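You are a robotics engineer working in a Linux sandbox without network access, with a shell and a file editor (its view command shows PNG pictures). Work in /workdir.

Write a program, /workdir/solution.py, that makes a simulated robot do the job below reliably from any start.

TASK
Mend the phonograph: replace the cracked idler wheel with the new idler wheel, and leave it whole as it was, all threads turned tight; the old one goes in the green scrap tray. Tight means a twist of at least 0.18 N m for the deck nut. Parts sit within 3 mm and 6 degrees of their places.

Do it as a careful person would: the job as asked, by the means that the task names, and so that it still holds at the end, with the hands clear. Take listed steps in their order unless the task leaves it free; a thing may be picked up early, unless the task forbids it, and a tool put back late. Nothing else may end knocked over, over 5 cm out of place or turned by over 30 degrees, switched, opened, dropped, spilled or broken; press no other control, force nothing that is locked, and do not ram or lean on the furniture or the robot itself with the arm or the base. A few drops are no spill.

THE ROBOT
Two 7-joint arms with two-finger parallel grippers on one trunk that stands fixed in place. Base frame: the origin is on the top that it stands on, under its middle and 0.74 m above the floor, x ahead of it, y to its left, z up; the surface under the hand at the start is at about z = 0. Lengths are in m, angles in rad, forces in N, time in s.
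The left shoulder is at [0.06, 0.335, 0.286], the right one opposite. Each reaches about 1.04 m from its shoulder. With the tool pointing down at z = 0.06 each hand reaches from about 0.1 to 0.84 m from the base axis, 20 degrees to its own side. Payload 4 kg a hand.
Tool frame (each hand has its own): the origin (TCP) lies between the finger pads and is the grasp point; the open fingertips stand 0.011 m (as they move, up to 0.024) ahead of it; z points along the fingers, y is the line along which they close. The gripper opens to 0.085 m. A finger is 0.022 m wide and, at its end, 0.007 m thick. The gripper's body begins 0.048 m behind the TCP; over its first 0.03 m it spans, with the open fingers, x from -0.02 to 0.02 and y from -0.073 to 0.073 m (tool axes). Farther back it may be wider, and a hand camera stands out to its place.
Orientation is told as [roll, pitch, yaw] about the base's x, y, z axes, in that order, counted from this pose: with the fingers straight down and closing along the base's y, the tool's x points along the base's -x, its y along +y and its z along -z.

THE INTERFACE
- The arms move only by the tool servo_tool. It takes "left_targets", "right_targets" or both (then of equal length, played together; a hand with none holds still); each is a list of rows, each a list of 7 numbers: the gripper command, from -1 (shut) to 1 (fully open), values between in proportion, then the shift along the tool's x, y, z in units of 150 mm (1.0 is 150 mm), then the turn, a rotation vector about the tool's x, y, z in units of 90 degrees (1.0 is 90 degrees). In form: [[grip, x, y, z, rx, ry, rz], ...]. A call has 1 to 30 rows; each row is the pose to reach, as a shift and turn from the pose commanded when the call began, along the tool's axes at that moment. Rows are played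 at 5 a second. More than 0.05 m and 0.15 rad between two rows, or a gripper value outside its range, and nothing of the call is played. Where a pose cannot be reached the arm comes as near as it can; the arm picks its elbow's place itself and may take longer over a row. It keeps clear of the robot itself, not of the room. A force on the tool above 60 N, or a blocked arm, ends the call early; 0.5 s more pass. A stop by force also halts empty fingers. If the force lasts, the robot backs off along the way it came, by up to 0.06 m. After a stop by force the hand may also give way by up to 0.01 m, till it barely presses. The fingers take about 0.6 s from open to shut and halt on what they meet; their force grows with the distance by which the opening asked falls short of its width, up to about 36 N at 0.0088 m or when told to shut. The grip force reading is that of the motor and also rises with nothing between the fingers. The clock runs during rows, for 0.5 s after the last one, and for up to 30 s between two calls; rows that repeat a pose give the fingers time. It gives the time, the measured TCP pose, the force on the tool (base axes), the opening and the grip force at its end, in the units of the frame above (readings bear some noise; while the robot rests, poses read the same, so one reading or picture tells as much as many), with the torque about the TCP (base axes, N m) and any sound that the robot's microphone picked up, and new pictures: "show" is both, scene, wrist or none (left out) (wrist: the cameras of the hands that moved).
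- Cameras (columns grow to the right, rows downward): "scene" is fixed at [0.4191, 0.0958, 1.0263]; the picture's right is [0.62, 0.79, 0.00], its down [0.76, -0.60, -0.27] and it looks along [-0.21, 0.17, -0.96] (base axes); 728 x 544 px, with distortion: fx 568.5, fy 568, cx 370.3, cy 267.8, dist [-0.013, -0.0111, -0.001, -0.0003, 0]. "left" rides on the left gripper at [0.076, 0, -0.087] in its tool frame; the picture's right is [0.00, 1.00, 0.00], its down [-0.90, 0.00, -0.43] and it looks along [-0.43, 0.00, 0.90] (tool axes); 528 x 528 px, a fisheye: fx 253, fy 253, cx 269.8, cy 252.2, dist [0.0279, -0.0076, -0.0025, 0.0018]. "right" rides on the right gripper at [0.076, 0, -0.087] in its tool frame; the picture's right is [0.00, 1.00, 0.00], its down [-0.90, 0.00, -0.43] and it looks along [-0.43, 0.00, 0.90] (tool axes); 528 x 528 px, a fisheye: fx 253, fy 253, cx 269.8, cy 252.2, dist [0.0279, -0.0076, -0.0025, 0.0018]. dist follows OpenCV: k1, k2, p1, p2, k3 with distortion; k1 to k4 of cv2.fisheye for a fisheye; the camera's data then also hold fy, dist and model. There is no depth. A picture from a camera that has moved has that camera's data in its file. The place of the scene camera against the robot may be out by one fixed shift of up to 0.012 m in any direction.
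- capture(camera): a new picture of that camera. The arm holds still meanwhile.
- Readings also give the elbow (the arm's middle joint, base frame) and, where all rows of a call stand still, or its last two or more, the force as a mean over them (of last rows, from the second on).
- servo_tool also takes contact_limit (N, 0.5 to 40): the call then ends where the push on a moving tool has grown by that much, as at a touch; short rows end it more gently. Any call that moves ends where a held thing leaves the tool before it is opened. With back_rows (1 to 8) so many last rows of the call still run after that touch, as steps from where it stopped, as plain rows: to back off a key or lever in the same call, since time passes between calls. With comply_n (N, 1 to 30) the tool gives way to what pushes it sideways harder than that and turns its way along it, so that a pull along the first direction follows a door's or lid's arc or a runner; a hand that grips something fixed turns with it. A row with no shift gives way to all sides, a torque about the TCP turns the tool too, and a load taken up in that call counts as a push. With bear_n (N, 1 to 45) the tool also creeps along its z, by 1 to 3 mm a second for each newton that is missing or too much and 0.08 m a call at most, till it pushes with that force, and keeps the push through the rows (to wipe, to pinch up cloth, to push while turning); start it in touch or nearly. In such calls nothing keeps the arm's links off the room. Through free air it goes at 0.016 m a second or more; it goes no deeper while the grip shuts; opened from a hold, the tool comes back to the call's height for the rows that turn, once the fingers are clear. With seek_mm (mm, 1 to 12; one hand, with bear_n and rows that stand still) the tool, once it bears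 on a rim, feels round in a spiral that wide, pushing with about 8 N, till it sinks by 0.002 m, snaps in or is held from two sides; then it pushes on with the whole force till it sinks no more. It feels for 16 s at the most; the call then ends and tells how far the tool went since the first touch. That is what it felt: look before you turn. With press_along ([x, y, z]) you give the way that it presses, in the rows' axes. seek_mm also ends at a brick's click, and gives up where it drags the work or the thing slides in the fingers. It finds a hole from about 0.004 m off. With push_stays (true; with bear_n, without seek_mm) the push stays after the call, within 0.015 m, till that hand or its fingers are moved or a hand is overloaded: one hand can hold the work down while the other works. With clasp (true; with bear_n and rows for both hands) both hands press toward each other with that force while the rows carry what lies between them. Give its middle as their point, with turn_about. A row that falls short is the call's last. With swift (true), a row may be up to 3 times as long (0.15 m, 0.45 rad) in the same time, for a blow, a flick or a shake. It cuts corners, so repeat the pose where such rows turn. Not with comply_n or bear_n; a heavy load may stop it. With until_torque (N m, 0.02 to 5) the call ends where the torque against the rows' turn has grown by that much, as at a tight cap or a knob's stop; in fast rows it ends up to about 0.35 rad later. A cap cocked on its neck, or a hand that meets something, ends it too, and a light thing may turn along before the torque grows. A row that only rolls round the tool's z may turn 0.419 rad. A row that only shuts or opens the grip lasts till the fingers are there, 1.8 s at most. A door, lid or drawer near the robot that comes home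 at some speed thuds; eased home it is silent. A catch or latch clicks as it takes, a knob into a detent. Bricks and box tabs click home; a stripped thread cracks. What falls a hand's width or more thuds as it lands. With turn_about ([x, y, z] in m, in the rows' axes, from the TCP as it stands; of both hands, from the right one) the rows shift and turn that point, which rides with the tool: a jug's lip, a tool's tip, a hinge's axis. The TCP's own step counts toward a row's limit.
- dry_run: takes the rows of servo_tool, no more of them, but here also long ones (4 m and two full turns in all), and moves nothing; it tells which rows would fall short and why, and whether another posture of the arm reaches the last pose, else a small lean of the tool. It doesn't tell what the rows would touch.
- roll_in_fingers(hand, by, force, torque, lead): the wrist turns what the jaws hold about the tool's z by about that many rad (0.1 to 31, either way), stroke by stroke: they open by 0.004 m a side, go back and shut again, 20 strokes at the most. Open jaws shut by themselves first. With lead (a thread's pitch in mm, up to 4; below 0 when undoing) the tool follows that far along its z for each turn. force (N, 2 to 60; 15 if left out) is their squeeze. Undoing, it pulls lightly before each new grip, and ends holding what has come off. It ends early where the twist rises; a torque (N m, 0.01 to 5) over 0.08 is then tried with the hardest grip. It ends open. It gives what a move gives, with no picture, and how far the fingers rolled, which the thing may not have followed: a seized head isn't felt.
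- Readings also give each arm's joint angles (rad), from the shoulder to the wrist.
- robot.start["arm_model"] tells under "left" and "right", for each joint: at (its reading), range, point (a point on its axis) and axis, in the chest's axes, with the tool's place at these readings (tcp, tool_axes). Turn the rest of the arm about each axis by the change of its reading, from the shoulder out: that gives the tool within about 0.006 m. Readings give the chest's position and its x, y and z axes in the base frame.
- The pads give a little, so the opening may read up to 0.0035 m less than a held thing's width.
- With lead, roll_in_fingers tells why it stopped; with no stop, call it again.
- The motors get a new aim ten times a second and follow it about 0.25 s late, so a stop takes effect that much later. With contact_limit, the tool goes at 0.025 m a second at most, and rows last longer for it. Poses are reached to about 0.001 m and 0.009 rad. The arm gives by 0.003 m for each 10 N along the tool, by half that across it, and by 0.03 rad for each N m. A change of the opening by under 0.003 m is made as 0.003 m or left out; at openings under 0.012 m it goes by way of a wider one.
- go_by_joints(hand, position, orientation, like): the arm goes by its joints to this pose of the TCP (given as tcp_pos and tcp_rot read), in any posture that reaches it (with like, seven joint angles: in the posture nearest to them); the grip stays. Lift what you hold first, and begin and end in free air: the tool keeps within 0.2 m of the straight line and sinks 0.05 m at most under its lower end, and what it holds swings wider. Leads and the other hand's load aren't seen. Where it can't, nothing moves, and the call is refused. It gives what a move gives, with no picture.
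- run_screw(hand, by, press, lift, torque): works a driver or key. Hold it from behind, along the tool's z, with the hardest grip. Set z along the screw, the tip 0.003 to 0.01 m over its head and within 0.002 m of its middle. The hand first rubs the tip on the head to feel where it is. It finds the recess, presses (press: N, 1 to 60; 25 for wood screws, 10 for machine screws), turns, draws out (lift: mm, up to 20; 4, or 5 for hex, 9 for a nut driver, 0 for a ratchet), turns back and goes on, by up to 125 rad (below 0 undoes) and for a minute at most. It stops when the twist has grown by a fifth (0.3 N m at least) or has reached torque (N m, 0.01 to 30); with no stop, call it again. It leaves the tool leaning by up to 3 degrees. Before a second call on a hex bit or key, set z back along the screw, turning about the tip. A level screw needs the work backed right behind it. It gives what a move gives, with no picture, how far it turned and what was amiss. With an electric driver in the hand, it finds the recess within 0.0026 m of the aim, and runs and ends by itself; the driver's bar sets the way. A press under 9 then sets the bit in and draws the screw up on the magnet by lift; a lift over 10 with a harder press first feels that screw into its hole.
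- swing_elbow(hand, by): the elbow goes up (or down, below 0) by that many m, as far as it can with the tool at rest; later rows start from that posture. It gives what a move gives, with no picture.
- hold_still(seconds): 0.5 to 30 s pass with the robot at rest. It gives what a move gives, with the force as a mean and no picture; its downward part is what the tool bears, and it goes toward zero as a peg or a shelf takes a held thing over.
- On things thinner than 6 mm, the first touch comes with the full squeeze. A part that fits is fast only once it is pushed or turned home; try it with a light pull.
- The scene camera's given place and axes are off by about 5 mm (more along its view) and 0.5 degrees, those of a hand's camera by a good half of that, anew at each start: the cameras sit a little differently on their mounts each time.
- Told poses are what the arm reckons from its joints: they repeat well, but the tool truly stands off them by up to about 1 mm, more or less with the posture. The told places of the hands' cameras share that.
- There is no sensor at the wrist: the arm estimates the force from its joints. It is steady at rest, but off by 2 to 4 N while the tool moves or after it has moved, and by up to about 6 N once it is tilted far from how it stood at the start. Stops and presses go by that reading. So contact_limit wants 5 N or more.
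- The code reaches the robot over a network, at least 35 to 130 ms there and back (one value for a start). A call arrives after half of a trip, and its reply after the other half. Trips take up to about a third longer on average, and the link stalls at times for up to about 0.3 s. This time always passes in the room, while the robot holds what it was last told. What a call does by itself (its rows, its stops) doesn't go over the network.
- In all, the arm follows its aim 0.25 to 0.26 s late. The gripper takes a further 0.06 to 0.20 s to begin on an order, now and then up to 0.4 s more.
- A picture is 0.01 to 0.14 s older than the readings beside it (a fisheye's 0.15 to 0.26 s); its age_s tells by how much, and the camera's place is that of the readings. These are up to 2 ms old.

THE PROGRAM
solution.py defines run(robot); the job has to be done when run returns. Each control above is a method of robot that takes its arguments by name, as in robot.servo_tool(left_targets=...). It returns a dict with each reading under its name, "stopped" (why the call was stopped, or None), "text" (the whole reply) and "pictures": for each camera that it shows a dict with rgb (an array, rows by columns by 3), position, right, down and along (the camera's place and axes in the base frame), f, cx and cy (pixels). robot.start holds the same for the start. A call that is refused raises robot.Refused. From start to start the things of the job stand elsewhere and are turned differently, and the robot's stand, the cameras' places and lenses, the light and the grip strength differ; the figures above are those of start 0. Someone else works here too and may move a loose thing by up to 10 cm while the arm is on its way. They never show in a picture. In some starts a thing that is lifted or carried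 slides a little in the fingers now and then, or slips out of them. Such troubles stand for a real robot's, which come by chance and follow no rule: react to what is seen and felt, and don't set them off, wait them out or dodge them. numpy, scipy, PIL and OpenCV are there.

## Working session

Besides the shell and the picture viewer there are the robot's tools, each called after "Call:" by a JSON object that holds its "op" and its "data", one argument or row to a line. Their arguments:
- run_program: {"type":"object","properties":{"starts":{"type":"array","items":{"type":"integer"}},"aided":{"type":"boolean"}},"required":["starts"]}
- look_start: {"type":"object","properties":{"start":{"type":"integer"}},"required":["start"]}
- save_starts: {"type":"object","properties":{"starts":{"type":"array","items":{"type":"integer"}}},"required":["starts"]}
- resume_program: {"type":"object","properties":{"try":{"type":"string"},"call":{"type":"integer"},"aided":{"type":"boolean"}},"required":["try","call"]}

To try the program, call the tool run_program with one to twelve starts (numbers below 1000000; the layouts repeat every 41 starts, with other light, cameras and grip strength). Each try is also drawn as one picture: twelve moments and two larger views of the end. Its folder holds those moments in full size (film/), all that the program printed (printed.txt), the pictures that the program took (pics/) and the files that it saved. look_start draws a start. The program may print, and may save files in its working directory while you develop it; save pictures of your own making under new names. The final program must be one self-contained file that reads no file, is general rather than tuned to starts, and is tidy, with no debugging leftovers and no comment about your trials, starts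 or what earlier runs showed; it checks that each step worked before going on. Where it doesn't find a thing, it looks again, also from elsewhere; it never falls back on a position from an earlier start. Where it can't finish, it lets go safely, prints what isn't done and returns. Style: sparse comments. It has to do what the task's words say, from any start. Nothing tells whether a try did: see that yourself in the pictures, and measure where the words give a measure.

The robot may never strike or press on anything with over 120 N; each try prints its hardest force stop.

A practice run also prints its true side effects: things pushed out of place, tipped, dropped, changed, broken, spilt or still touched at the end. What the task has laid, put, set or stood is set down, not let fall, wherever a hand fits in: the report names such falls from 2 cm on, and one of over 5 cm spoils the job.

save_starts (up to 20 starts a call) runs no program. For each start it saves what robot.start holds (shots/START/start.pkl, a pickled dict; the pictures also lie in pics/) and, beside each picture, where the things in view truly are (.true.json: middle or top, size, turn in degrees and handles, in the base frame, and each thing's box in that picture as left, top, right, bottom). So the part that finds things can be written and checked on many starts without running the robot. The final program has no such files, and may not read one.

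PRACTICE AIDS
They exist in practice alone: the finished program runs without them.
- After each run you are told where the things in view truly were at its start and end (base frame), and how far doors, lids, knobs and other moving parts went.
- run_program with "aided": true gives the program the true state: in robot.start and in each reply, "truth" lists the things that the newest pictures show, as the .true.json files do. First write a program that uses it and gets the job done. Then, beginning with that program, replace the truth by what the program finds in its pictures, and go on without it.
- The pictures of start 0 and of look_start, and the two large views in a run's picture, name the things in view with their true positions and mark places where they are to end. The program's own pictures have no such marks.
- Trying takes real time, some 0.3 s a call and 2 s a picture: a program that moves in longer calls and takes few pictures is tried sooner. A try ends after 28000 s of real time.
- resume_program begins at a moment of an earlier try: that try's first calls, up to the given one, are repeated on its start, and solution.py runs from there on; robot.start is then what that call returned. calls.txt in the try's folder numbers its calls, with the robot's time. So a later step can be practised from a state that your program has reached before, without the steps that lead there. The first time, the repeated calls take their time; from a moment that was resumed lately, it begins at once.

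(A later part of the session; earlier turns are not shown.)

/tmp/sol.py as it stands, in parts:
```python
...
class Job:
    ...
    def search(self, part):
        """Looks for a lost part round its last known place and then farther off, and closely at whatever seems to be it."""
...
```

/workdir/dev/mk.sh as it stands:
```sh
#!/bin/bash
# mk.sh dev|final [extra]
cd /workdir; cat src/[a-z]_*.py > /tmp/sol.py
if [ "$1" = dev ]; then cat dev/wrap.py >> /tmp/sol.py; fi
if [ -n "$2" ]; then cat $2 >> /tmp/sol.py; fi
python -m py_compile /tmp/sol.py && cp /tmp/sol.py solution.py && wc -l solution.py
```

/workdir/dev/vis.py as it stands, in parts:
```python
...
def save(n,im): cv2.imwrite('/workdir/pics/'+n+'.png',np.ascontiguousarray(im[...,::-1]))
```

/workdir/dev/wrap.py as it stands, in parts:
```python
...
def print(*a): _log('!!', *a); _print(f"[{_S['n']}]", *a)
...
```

View /workdir/runs/031_start138/film.png

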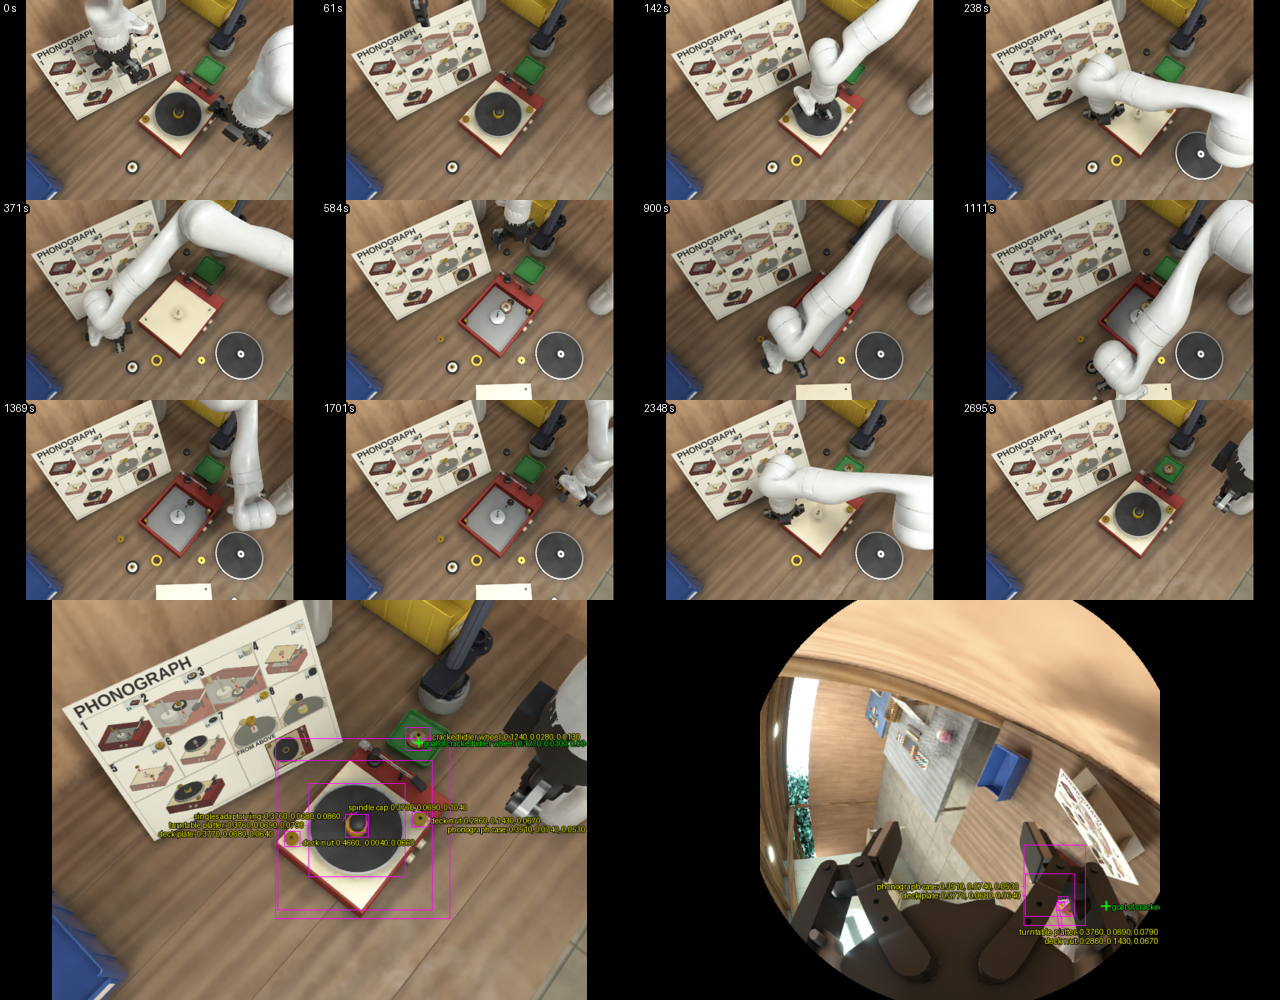

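```bash
cd /workdir; cp -r src dev/src_v2; dev/mk.sh final; grep -c "DROP\|DBG\|_log" solution.py; cat dev/res.py; for s in 130 131 132 133 134 135 136 137 138 139; do echo -n "$s: "; grep -c "## DONE" runs/031_start$s/log.txt; done; ls runs/031_start138 | grep -v "^v[0-9]"
```

```text
2076 solution.py
0
"""res.py RUN CALL [body.py]: builds solution.py that resumes from the capture with this call number."""
import sys,glob,pickle,base64,subprocess,re
run,n=sys.argv[1],int(sys.argv[2])
vs=[pickle.load(open(f,'rb')) for f in sorted(glob.glob(f'/workdir/runs/{run}/v*.pkl'))]
vs=[v for v in vs if v]
d=[v for v in vs if v['n']<=n][-1]
mounts={v['hand']:v['mount'] for v in vs if v['mount'] is not None}
m=pickle.load(open(f'/workdir/runs/{run}/map.pkl','rb'))
m=(m[0],m[1].astype('float16'),m[2].astype('float16'),m[3],m[4])
done=0; plan=None
for l in open(f'/workdir/runs/{run}/log.txt'):
    k=re.match(r'(\d+) ',l)
    if k and int(k.group(1))>n: break
    done+=l.startswith('## DONE')
    if l.startswith('## PLAN'): plan=l
blob=base64.b64encode(pickle.dumps(dict(state=d['state'],mounts=mounts,map=m,hand=d['hand'],done=done,plan=plan))).decode()
src=f'''
import base64 as _b64
_R = _pk.loads(_b64.b64decode("{blob}"))
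def _restore(robot):
    job = Job(robot); b = job.bench; st = _R['state']
    b.case, b.tray, b.leaflet = st['case'], st['tray'], st['leaflet']
    b.map_centre, b.room, b.doubt, b.fixtures = _R['map'][0], _R['map'][1].astype(float), _R['map'][2].astype(float), _R['map'][3]
    for k, (s, p, u) in st['parts'].items(): b.parts[k].seated, b.parts[k].pose, b.parts[k].undone = s, p, u
    for h, a in job.arms.items(): a.mount = _R['mounts'].get(h); a.folded = h != _R['hand']
    job.arm = job.arms[_R['hand']]; job.foot = st['foot']; job.arm.opening = float(job.arm.width)
    import re
    k = re.search(r'-> (\\w+) (\\w+) lean (\\S+) turn (\\S+) \\[(.*)\\]', _R['plan'])
    plan = Plan(k.group(2), np.radians(float(k.group(3))), np.radians(float(k.group(4))), np.array(k.group(5).split(), float), k.group(1))
    if st['held']:
        part = job.held = b.parts[st['held']]; job.arm.opening = 0.0
        pose = np.array([*job.foot_now(), stance(job.arm.pose[1])[0] - plan.turn])
        job.load = (carry(pose, part.outline()) - job.arm.pose[0]) @ job.arm.pose[1]
        plan.target[3] = pose[3]
    return job, plan
'''
if len(sys.argv)>3: src+=open(sys.argv[3]).read()
open('/tmp/x_res.py','w').write(src)
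print('done steps',done,plan,'held',d['state']['held'],'at capture',d['n'])
subprocess.run(['/workdir/dev/mk.sh','dev','/tmp/x_res.py'])
130: 16
131: 16
132: 16
133: 16
134: 16
135: 16
136: 16
137: 16
138: 16
139: 16
calls.txt
film
film.png
log.txt
map.pkl
pics
printed.txt
solution.py
```

Call:
{"op": "run_program", "data": {
  "starts": [200,201,202,203,204,205,206,207,208,209,210,211]
}}

```text
start 200: the program ran to its end; ended at 993 s after 486 calls; force stops 0; side effects: none; picture: runs/032_start200/film.png
truly, at the start (base frame, m): phonograph case middle [0.438, 0.167, 0.053], turned 154.0 degrees; new idler wheel middle [0.401, -0.073, 0.009], turned -145.0 degrees; deck plate middle [0.458, 0.152, 0.064], turned 154.0 degrees; turntable platter middle [0.458, 0.152, 0.079], turned 154.0 degrees; singles adaptor ring middle [0.458, 0.152, 0.086], turned 154.0 degrees; deck nut middle [0.502, 0.045, 0.067], turned 154.0 degrees; deck nut middle [0.414, 0.259, 0.067], turned 154.0 degrees; spindle cap middle [0.458, 0.152, 0.104], turned 154.0 degrees; green scrap tray top [0.153, 0.148, 0.004], turned -2.0 degrees; leaflet middle [0.467, -0.24, 0.133], turned -180.0 degrees; scrap tray middle [0.153, 0.148, 0.011], turned 178.0 degrees
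truly, at the end (base frame, m): phonograph case middle [0.437, 0.167, 0.053], turned 154.0 degrees; deck plate middle [0.457, 0.152, 0.064], turned 153.0 degrees; turntable platter middle [0.457, 0.152, 0.079], turned 153.0 degrees; singles adaptor ring middle [0.457, 0.151, 0.086], turned 154.0 degrees; deck nut middle [0.501, 0.044, 0.066], turned -42.0 degrees; deck nut middle [0.414, 0.259, 0.066], turned -75.0 degrees; spindle cap middle [0.458, 0.152, 0.104], turned 153.0 degrees; cracked idler wheel middle [0.153, 0.149, 0.013], turned -136.0 degrees; green scrap tray top [0.153, 0.148, 0.004], turned -2.0 degrees
Trying again: the platter is no longer in the hand.

start 201: the program ran to its end; ended at 871 s after 439 calls; force stops 0; side effects: none; picture: runs/032_start201/film.png
truly, at the start (base frame, m): phonograph case middle [0.432, 0.202, 0.053], turned 175.0 degrees; new idler wheel middle [0.731, 0.072, 0.009], turned -87.0 degrees; deck plate middle [0.457, 0.195, 0.064], turned 175.0 degrees; turntable platter middle [0.457, 0.195, 0.079], turned 175.0 degrees; singles adaptor ring middle [0.457, 0.195, 0.086], turned 175.0 degrees; deck nut middle [0.537, 0.111, 0.067], turned 175.0 degrees; deck nut middle [0.377, 0.279, 0.067], turned 175.0 degrees; spindle cap middle [0.457, 0.195, 0.104], turned 175.0 degrees; green scrap tray top [0.163, 0.015, 0.004], turned 9.0 degrees; leaflet middle [0.374, -0.284, 0.133], turned 179.0 degrees; scrap tray middle [0.163, 0.015, 0.011], turned -171.0 degrees
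truly, at the end (base frame, m): phonograph case middle [0.433, 0.203, 0.053], turned 175.0 degrees; deck plate middle [0.458, 0.196, 0.064], turned 175.0 degrees; turntable platter middle [0.457, 0.196, 0.079], turned 174.0 degrees; singles adaptor ring middle [0.457, 0.196, 0.086], turned 175.0 degrees; deck nut middle [0.537, 0.111, 0.066], turned -34.0 degrees; deck nut middle [0.377, 0.28, 0.066], turned -31.0 degrees; spindle cap middle [0.457, 0.196, 0.104], turned 175.0 degrees; cracked idler wheel middle [0.164, 0.014, 0.013], turned 139.0 degrees; green scrap tray top [0.163, 0.015, 0.004], turned 9.0 degrees

start 202: the program ran to its end; ended at 1045 s after 618 calls; force stops 0; side effects: none; picture: runs/032_start202/film.png
truly, at the start (base frame, m): phonograph case middle [0.213, -0.11, 0.053], turned 10.0 degrees; new idler wheel middle [-0.006, -0.164, 0.009], turned 141.0 degrees; deck plate middle [0.188, -0.11, 0.064], turned 10.0 degrees; turntable platter middle [0.188, -0.11, 0.079], turned 10.0 degrees; singles adaptor ring middle [0.188, -0.11, 0.086], turned 10.0 degrees; deck nut middle [0.088, -0.05, 0.067], turned 10.0 degrees; deck nut middle [0.288, -0.17, 0.067], turned 10.0 degrees; spindle cap middle [0.188, -0.11, 0.104], turned 10.0 degrees; green scrap tray top [0.478, -0.175, 0.004], turned -148.0 degrees; scrap tray middle [0.478, -0.175, 0.011], turned 32.0 degrees; leaflet middle [0.398, 0.335, 0.133], turned -12.0 degrees
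truly, at the end (base frame, m): phonograph case middle [0.212, -0.11, 0.053], turned 11.0 degrees; deck plate middle [0.187, -0.11, 0.064], turned 10.0 degrees; turntable platter middle [0.187, -0.109, 0.079], turned 11.0 degrees; singles adaptor ring middle [0.186, -0.11, 0.086], turned 14.0 degrees; deck nut middle [0.087, -0.05, 0.066], turned 132.0 degrees; deck nut middle [0.286, -0.169, 0.067], turned 152.0 degrees; spindle cap middle [0.187, -0.11, 0.104], turned 9.0 degrees; cracked idler wheel middle [0.478, -0.179, 0.013], turned -13.0 degrees; green scrap tray top [0.479, -0.175, 0.004], turned -148.0 degrees; leaflet middle [0.398, 0.335, 0.133], turned -12.0 degrees

start 203: the program ran to its end; ended at 890 s after 432 calls; force stops 0; side effects: none; picture: runs/032_start203/film.png
truly, at the start (base frame, m): phonograph case middle [0.435, 0.194, 0.053], turned -170.0 degrees; new idler wheel middle [0.56, -0.096, 0.009], turned -60.0 degrees; deck plate middle [0.46, 0.193, 0.064], turned -170.0 degrees; turntable platter middle [0.46, 0.193, 0.079], turned -170.0 degrees; singles adaptor ring middle [0.46, 0.193, 0.086], turned -170.0 degrees; deck nut middle [0.56, 0.132, 0.067], turned -170.0 degrees; deck nut middle [0.361, 0.254, 0.067], turned -170.0 degrees; spindle cap middle [0.461, 0.193, 0.104], turned -170.0 degrees; green scrap tray top [0.2, 0.021, 0.004], turned 0.0 degrees; scrap tray middle [0.2, 0.021, 0.011], turned -180.0 degrees; leaflet middle [0.498, -0.269, 0.133], turned -177.0 degrees
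truly, at the end (base frame, m): phonograph case middle [0.435, 0.194, 0.053], turned -170.0 degrees; deck plate middle [0.461, 0.194, 0.064], turned -170.0 degrees; turntable platter middle [0.461, 0.194, 0.079], turned -170.0 degrees; singles adaptor ring middle [0.46, 0.194, 0.086], turned -169.0 degrees; deck nut middle [0.56, 0.133, 0.067], turned -27.0 degrees; deck nut middle [0.361, 0.254, 0.067], turned -30.0 degrees; spindle cap middle [0.46, 0.193, 0.104], turned -169.0 degrees; cracked idler wheel middle [0.196, 0.023, 0.013], turned 158.0 degrees; green scrap tray top [0.2, 0.021, 0.004], turned 0.0 degrees

start 204: the program ran to its end; ended at 951 s after 466 calls; force stops 0; side effects: none; picture: runs/032_start204/film.png
truly, at the start (base frame, m): phonograph case middle [0.428, 0.087, 0.053], turned -136.0 degrees; new idler wheel middle [0.489, -0.132, 0.009], turned 95.0 degrees; deck plate middle [0.449, 0.101, 0.064], turned -136.0 degrees; turntable platter middle [0.449, 0.101, 0.079], turned -136.0 degrees; singles adaptor ring middle [0.449, 0.101, 0.086], turned -136.0 degrees; deck nut middle [0.565, 0.107, 0.067], turned -136.0 degrees; deck nut middle [0.333, 0.096, 0.067], turned -136.0 degrees; spindle cap middle [0.449, 0.101, 0.104], turned -136.0 degrees; green scrap tray top [0.175, 0.072, 0.004], turned 4.0 degrees; scrap tray middle [0.175, 0.072, 0.011], turned -176.0 degrees; leaflet middle [0.392, -0.388, 0.133], turned -176.0 degrees
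truly, at the end (base frame, m): phonograph case middle [0.426, 0.088, 0.053], turned -136.0 degrees; deck plate middle [0.446, 0.102, 0.064], turned -136.0 degrees; turntable platter middle [0.447, 0.102, 0.079], turned -136.0 degrees; singles adaptor ring middle [0.447, 0.102, 0.086], turned -136.0 degrees; deck nut middle [0.564, 0.108, 0.066], turned 16.0 degrees; deck nut middle [0.332, 0.097, 0.067], turned -1.0 degrees; spindle cap middle [0.448, 0.102, 0.104], turned -136.0 degrees; cracked idler wheel middle [0.176, 0.069, 0.013], turned 158.0 degrees; green scrap tray top [0.175, 0.071, 0.004], turned 4.0 degrees
Trying again: the new wheel is not where it was.
Trying again: the adaptor ring is not where it was.

start 205: the program ran to its end; ended at 921 s after 455 calls; force stops 0; side effects: none; picture: runs/032_start205/film.png
truly, at the start (base frame, m): phonograph case middle [0.301, 0.177, 0.053], turned 66.0 degrees; new idler wheel middle [0.053, -0.089, 0.009], turned 9.0 degrees; deck plate middle [0.286, 0.156, 0.064], turned 66.0 degrees; turntable platter middle [0.286, 0.156, 0.079], turned 66.0 degrees; singles adaptor ring middle [0.286, 0.156, 0.086], turned 66.0 degrees; deck nut middle [0.18, 0.108, 0.067], turned 66.0 degrees; deck nut middle [0.391, 0.205, 0.067], turned 66.0 degrees; spindle cap middle [0.286, 0.156, 0.104], turned 66.0 degrees; green scrap tray top [0.223, 0.446, 0.004], turned -87.0 degrees; scrap tray middle [0.223, 0.446, 0.011], turned 93.0 degrees
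truly, at the end (base frame, m): phonograph case middle [0.303, 0.176, 0.053], turned 67.0 degrees; deck plate middle [0.289, 0.155, 0.064], turned 67.0 degrees; turntable platter middle [0.289, 0.155, 0.079], turned 66.0 degrees; singles adaptor ring middle [0.289, 0.154, 0.086], turned 67.0 degrees; deck nut middle [0.184, 0.105, 0.067], turned -171.0 degrees; deck nut middle [0.394, 0.205, 0.066], turned -164.0 degrees; spindle cap middle [0.289, 0.155, 0.104], turned 67.0 degrees; cracked idler wheel middle [0.228, 0.446, 0.013], turned 49.0 degrees; green scrap tray top [0.223, 0.446, 0.004], turned -87.0 degrees

start 206: the program ran to its end; ended at 953 s after 466 calls; force stops 0; side effects: none; picture: runs/032_start206/film.png
truly, at the start (base frame, m): phonograph case middle [0.36, -0.219, 0.053], turned 151.0 degrees; new idler wheel middle [0.171, -0.37, 0.009], turned -131.0 degrees; deck plate middle [0.379, -0.236, 0.064], turned 151.0 degrees; turntable platter middle [0.379, -0.236, 0.079], turned 151.0 degrees; singles adaptor ring middle [0.379, -0.236, 0.086], turned 151.0 degrees; deck nut middle [0.417, -0.346, 0.067], turned 151.0 degrees; deck nut middle [0.342, -0.126, 0.067], turned 151.0 degrees; spindle cap middle [0.379, -0.236, 0.104], turned 151.0 degrees; green scrap tray top [0.078, -0.105, 0.004], turned -46.0 degrees
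truly, at the end (base frame, m): phonograph case middle [0.36, -0.22, 0.053], turned 150.0 degrees; new idler wheel middle [0.333, -0.21, 0.034], turned -148.0 degrees; deck plate middle [0.38, -0.237, 0.064], turned 150.0 degrees; turntable platter middle [0.379, -0.236, 0.079], turned 150.0 degrees; singles adaptor ring middle [0.38, -0.236, 0.086], turned 150.0 degrees; idler keeper cap middle [0.333, -0.21, 0.049], turned 151.0 degrees; deck nut middle [0.417, -0.346, 0.067], turned -53.0 degrees; deck nut middle [0.341, -0.127, 0.066], turned -73.0 degrees; spindle cap middle [0.379, -0.237, 0.104], turned 150.0 degrees; cracked idler wheel middle [0.078, -0.105, 0.013], turned 120.0 degrees; green scrap tray top [0.078, -0.105, 0.004], turned -46.0 degrees
Trying again: the platter is no longer in the hand.

start 207: the program ran to its end; ended at 912 s after 458 calls; force stops 0; side effects: none; picture: runs/032_start207/film.png
truly, at the start (base frame, m): phonograph case middle [0.452, -0.014, 0.053], turned 131.0 degrees; new idler wheel middle [0.647, 0.211, 0.009], turned -133.0 degrees; deck plate middle [0.465, -0.036, 0.064], turned 131.0 degrees; turntable platter middle [0.465, -0.036, 0.079], turned 131.0 degrees; singles adaptor ring middle [0.465, -0.036, 0.086], turned 131.0 degrees; deck nut middle [0.464, -0.152, 0.067], turned 131.0 degrees; deck nut middle [0.466, 0.08, 0.067], turned 131.0 degrees; spindle cap middle [0.465, -0.036, 0.104], turned 131.0 degrees; green scrap tray top [0.201, 0.061, 0.004], turned 10.0 degrees; leaflet middle [0.443, -0.335, 0.133], turned 174.0 degrees; scrap tray middle [0.201, 0.061, 0.011], turned -170.0 degrees
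truly, at the end (base frame, m): phonograph case middle [0.45, -0.014, 0.053], turned 131.0 degrees; new idler wheel middle [0.428, 0.004, 0.034], turned -168.0 degrees; deck plate middle [0.463, -0.035, 0.064], turned 130.0 degrees; turntable platter middle [0.463, -0.036, 0.079], turned 131.0 degrees; singles adaptor ring middle [0.463, -0.035, 0.086], turned 131.0 degrees; idler keeper cap middle [0.428, 0.004, 0.049], turned 129.0 degrees; deck nut middle [0.461, -0.152, 0.066], turned -76.0 degrees; deck nut middle [0.464, 0.08, 0.066], turned -90.0 degrees; spindle cap middle [0.463, -0.036, 0.104], turned 131.0 degrees; cracked idler wheel middle [0.201, 0.061, 0.013], turned 101.0 degrees; green scrap tray top [0.201, 0.061, 0.004], turned 10.0 degrees; leaflet middle [0.443, -0.335, 0.133], turned 174.0 degrees

start 208: the program ran to its end; ended at 955 s after 464 calls; force stops 0; side effects: none; picture: runs/032_start208/film.png
truly, at the start (base frame, m): phonograph case middle [0.392, 0.161, 0.053], turned -170.0 degrees; new idler wheel middle [0.591, 0.03, 0.009], turned 20.0 degrees; deck plate middle [0.417, 0.161, 0.064], turned -170.0 degrees; turntable platter middle [0.417, 0.161, 0.079], turned -170.0 degrees; singles adaptor ring middle [0.417, 0.161, 0.086], turned -170.0 degrees; deck nut middle [0.516, 0.1, 0.067], turned -170.0 degrees; deck nut middle [0.318, 0.222, 0.067], turned -170.0 degrees; spindle cap middle [0.417, 0.161, 0.104], turned -170.0 degrees; green scrap tray top [0.132, 0.0, 0.004], turned -5.0 degrees; leaflet middle [0.523, -0.249, 0.133], turned 164.0 degrees; scrap tray middle [0.132, 0.0, 0.011], turned 175.0 degrees
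truly, at the end (base frame, m): phonograph case middle [0.392, 0.162, 0.053], turned -170.0 degrees; deck plate middle [0.419, 0.162, 0.064], turned -171.0 degrees; turntable platter middle [0.418, 0.161, 0.079], turned -170.0 degrees; singles adaptor ring middle [0.419, 0.162, 0.086], turned -176.0 degrees; deck nut middle [0.517, 0.1, 0.066], turned -3.0 degrees; deck nut middle [0.319, 0.223, 0.067], turned -27.0 degrees; spindle cap middle [0.418, 0.161, 0.104], turned -171.0 degrees; cracked idler wheel middle [0.131, 0.0, 0.013], turned -160.0 degrees; green scrap tray top [0.132, 0.0, 0.004], turned -5.0 degrees; leaflet middle [0.523, -0.249, 0.133], turned 164.0 degrees

start 209: the program ran to its end; ended at 947 s after 457 calls; force stops 0; side effects: none; picture: runs/032_start209/film.png
truly, at the start (base frame, m): phonograph case middle [0.478, -0.055, 0.053], turned 170.0 degrees; new idler wheel middle [0.634, 0.128, 0.009], turned 150.0 degrees; deck plate middle [0.502, -0.064, 0.064], turned 170.0 degrees; turntable platter middle [0.502, -0.064, 0.079], turned 170.0 degrees; singles adaptor ring middle [0.502, -0.064, 0.086], turned 170.0 degrees; deck nut middle [0.574, -0.155, 0.067], turned 170.0 degrees; deck nut middle [0.43, 0.027, 0.067], turned 170.0 degrees; spindle cap middle [0.502, -0.064, 0.104], turned 170.0 degrees; green scrap tray top [0.359, 0.164, 0.004], turned -160.0 degrees; leaflet middle [0.522, -0.302, 0.133], turned 178.0 degrees; scrap tray middle [0.359, 0.164, 0.011], turned 20.0 degrees
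truly, at the end (base frame, m): phonograph case middle [0.478, -0.055, 0.053], turned 170.0 degrees; deck plate middle [0.502, -0.064, 0.064], turned 170.0 degrees; turntable platter middle [0.502, -0.064, 0.079], turned 170.0 degrees; singles adaptor ring middle [0.501, -0.064, 0.086], turned 170.0 degrees; deck nut middle [0.573, -0.156, 0.067], turned -32.0 degrees; deck nut middle [0.429, 0.027, 0.066], turned -41.0 degrees; spindle cap middle [0.501, -0.065, 0.104], turned 170.0 degrees; cracked idler wheel middle [0.363, 0.166, 0.013], turned -164.0 degrees; green scrap tray top [0.359, 0.165, 0.004], turned -160.0 degrees; leaflet middle [0.522, -0.302, 0.133], turned 178.0 degrees
Trying again: the platter is not where it was.

start 210: the program ran to its end; ended at 940 s after 440 calls; force stops 0; side effects: none; picture: runs/032_start210/film.png
truly, at the start (base frame, m): phonograph case middle [0.404, 0.049, 0.053], turned 155.0 degrees; new idler wheel middle [0.634, 0.03, 0.009], turned 135.0 degrees; deck plate middle [0.425, 0.034, 0.064], turned 155.0 degrees; turntable platter middle [0.425, 0.034, 0.079], turned 155.0 degrees; singles adaptor ring middle [0.425, 0.034, 0.086], turned 155.0 degrees; deck nut middle [0.471, -0.072, 0.067], turned 155.0 degrees; deck nut middle [0.378, 0.14, 0.067], turned 155.0 degrees; spindle cap middle [0.425, 0.034, 0.104], turned 155.0 degrees; green scrap tray top [0.148, -0.03, 0.004], turned 18.0 degrees; leaflet middle [0.359, -0.265, 0.133], turned 165.0 degrees
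truly, at the end (base frame, m): phonograph case middle [0.403, 0.048, 0.053], turned 155.0 degrees; new idler wheel middle [0.376, 0.055, 0.034], turned 110.0 degrees; deck plate middle [0.423, 0.032, 0.064], turned 155.0 degrees; turntable platter middle [0.424, 0.032, 0.079], turned 155.0 degrees; singles adaptor ring middle [0.424, 0.032, 0.086], turned -177.0 degrees; deck nut middle [0.47, -0.074, 0.066], turned -68.0 degrees; deck nut middle [0.378, 0.139, 0.066], turned -48.0 degrees; spindle cap middle [0.424, 0.033, 0.104], turned 155.0 degrees; cracked idler wheel middle [0.149, -0.031, 0.013], turned -177.0 degrees; green scrap tray top [0.148, -0.03, 0.004], turned 18.0 degrees; leaflet middle [0.359, -0.265, 0.133], turned 165.0 degrees

start 211: the program ran to its end; ended at 976 s after 470 calls; force stops 0; side effects: none; picture: runs/032_start211/film.png
truly, at the start (base frame, m): phonograph case middle [0.262, -0.139, 0.053], turned -92.0 degrees; new idler wheel middle [0.113, 0.177, 0.009], turned 125.0 degrees; deck plate middle [0.268, -0.114, 0.064], turned -92.0 degrees; turntable platter middle [0.268, -0.114, 0.079], turned -92.0 degrees; singles adaptor ring middle [0.268, -0.114, 0.086], turned -92.0 degrees; deck nut middle [0.348, -0.03, 0.067], turned -92.0 degrees; deck nut middle [0.188, -0.198, 0.067], turned -92.0 degrees; spindle cap middle [0.268, -0.114, 0.104], turned -92.0 degrees; green scrap tray top [0.315, -0.366, 0.004], turned 69.0 degrees; leaflet middle [0.576, -0.238, 0.133], turned -71.0 degrees; scrap tray middle [0.315, -0.366, 0.011], turned -111.0 degrees; parts bin middle [0.53, -0.65, 0.063], turned -90.0 degrees
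truly, at the end (base frame, m): phonograph case middle [0.261, -0.138, 0.053], turned -92.0 degrees; deck plate middle [0.267, -0.114, 0.064], turned -92.0 degrees; turntable platter middle [0.267, -0.113, 0.079], turned -92.0 degrees; singles adaptor ring middle [0.266, -0.113, 0.086], turned -92.0 degrees; deck nut middle [0.347, -0.029, 0.067], turned 52.0 degrees; deck nut middle [0.187, -0.198, 0.067], turned 43.0 degrees; spindle cap middle [0.267, -0.113, 0.104], turned -92.0 degrees; cracked idler wheel middle [0.316, -0.366, 0.013], turned -159.0 degrees; green scrap tray top [0.315, -0.366, 0.004], turned 69.0 degrees
```

```bash
cd /workdir; cp solution.py dev/final_v2.py; cmp solution.py runs/032_start200/solution.py && echo same; ls runs/032_start200 runs/032_start200/film; sed -n '1,3p;330,345p' runs/032_start200/calls.txt | cut -c1-260; cat runs/032_start200/printed.txt | head; cat dev/fa.sh
```

```text
same
runs/032_start200:
calls.txt
film
film.png
pics
printed.txt
solution.py

runs/032_start200/film:
00_0s.png
01_44s.png
02_86s.png
03_113s.png
04_159s.png
05_229s.png
06_324s.png
07_452s.png
08_628s.png
09_735s.png
10_863s.png
11_993s.png
1 1.2 s servo_tool
2 2.6 s servo_tool
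3 15.6 s go_by_joints
330 705.1 s capture
331 706.6 s servo_tool
332 707.6 s servo_tool
333 709.0 s servo_tool
334 710.2 s servo_tool
335 711.3 s servo_tool
336 716.9 s servo_tool
337 717.0 s capture
338 718.5 s servo_tool
339 719.5 s servo_tool
340 720.5 s servo_tool
341 721.6 s servo_tool
342 722.6 s servo_tool
343 724.5 s servo_tool
344 727.7 s servo_tool
345 731.4 s servo_tool
Trying again: the platter is no longer in the hand.
#!/bin/bash
# fa.sh run firstcall lastcall [width] : all lines between call numbers
awk -v a=$2 -v b=$3 '/^[0-9]+ /{n=$1} n>=a&&n<=b' runs/$1/log.txt | sed -E 's/ gf [0-9.]+ q3,7 [-0-9.]+ [-0-9.]+//; s/stopped in row ([0-9]+) \((left|right) hand\): the force on the tool changed.*/STOP\1/; s/; the commanded pose.*//; s/, /,/g' | cut -c1-${4:-170}
```

```bash
cd /workdir; cat > dev/ends.py <<'E'
import sys,glob,numpy as np
from PIL import Image,ImageDraw
ims=[]
for d in sorted(glob.glob(f'/workdir/runs/{sys.argv[1]}_start*')):
    f=sorted(glob.glob(d+'/film/*.*'))
    f=[x for x in f if 'scene' in x] or f
    im=Image.open(f[-1]).convert('RGB').resize((400,299)); ImageDraw.Draw(im).text((4,4),d[-3:],fill=(255,255,0)); ims.append(np.array(im))
ims+=[0*ims[0]]*(-len(ims)%4)
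Image.fromarray(np.vstack([np.hstack(ims[i:i+4]) for i in range(0,len(ims),4)])).save('/workdir/pics/ends.png')
E
python dev/ends.py 032
```

```text
(no output)
```

View /workdir/pics/ends.png

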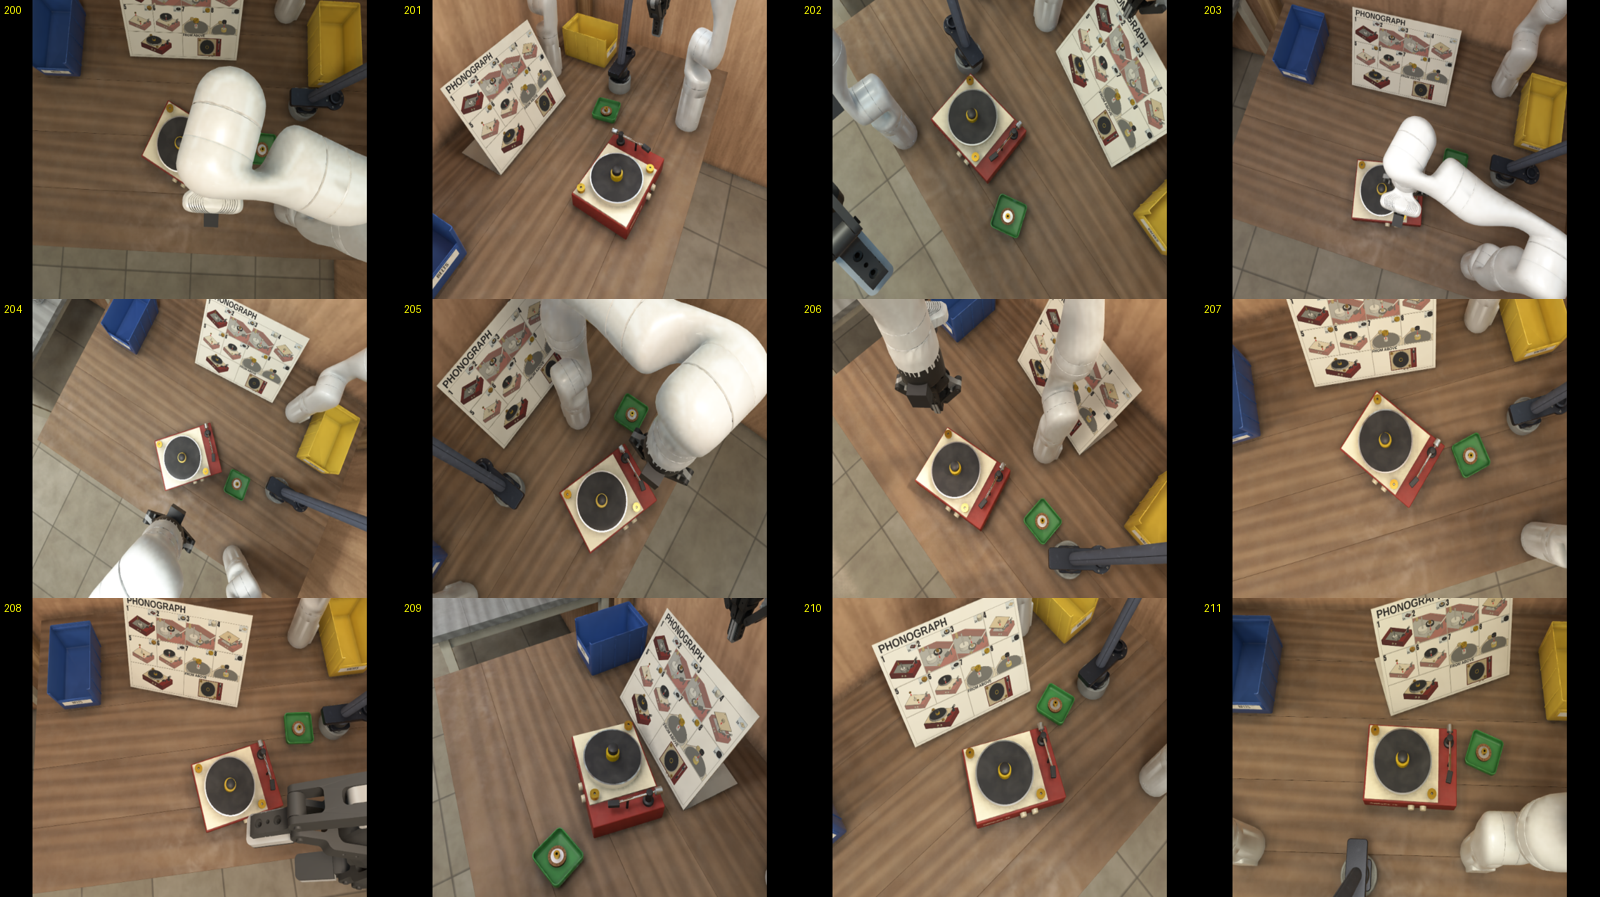

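```bash
cd /workdir; python - <<'E'
import re,glob
for d in sorted(glob.glob('runs/031_start*')):
    peak=0; out=[]
    for l in open(d+'/log.txt'):
        if 'tighten' in l: 
            m=re.search(r'Tz (\S+)',l); peak=max(peak,abs(float(m.group(1))))
        if l.startswith('## DONE') and 'nut seat' in l: out.append(peak); peak=0
    print(d[-3:],out)
E
```

```text
130 [0.71, 0.63]
131 [0.62, 0.7]
132 [0.67, 0.85]
133 [0.76, 0.85]
134 [0.77, 0.7]
135 [0.63, 0.59]
136 [0.77, 0.77]
137 [0.62, 0.61]
138 [0.77, 0.64]
139 [0.28, 0.49]
```

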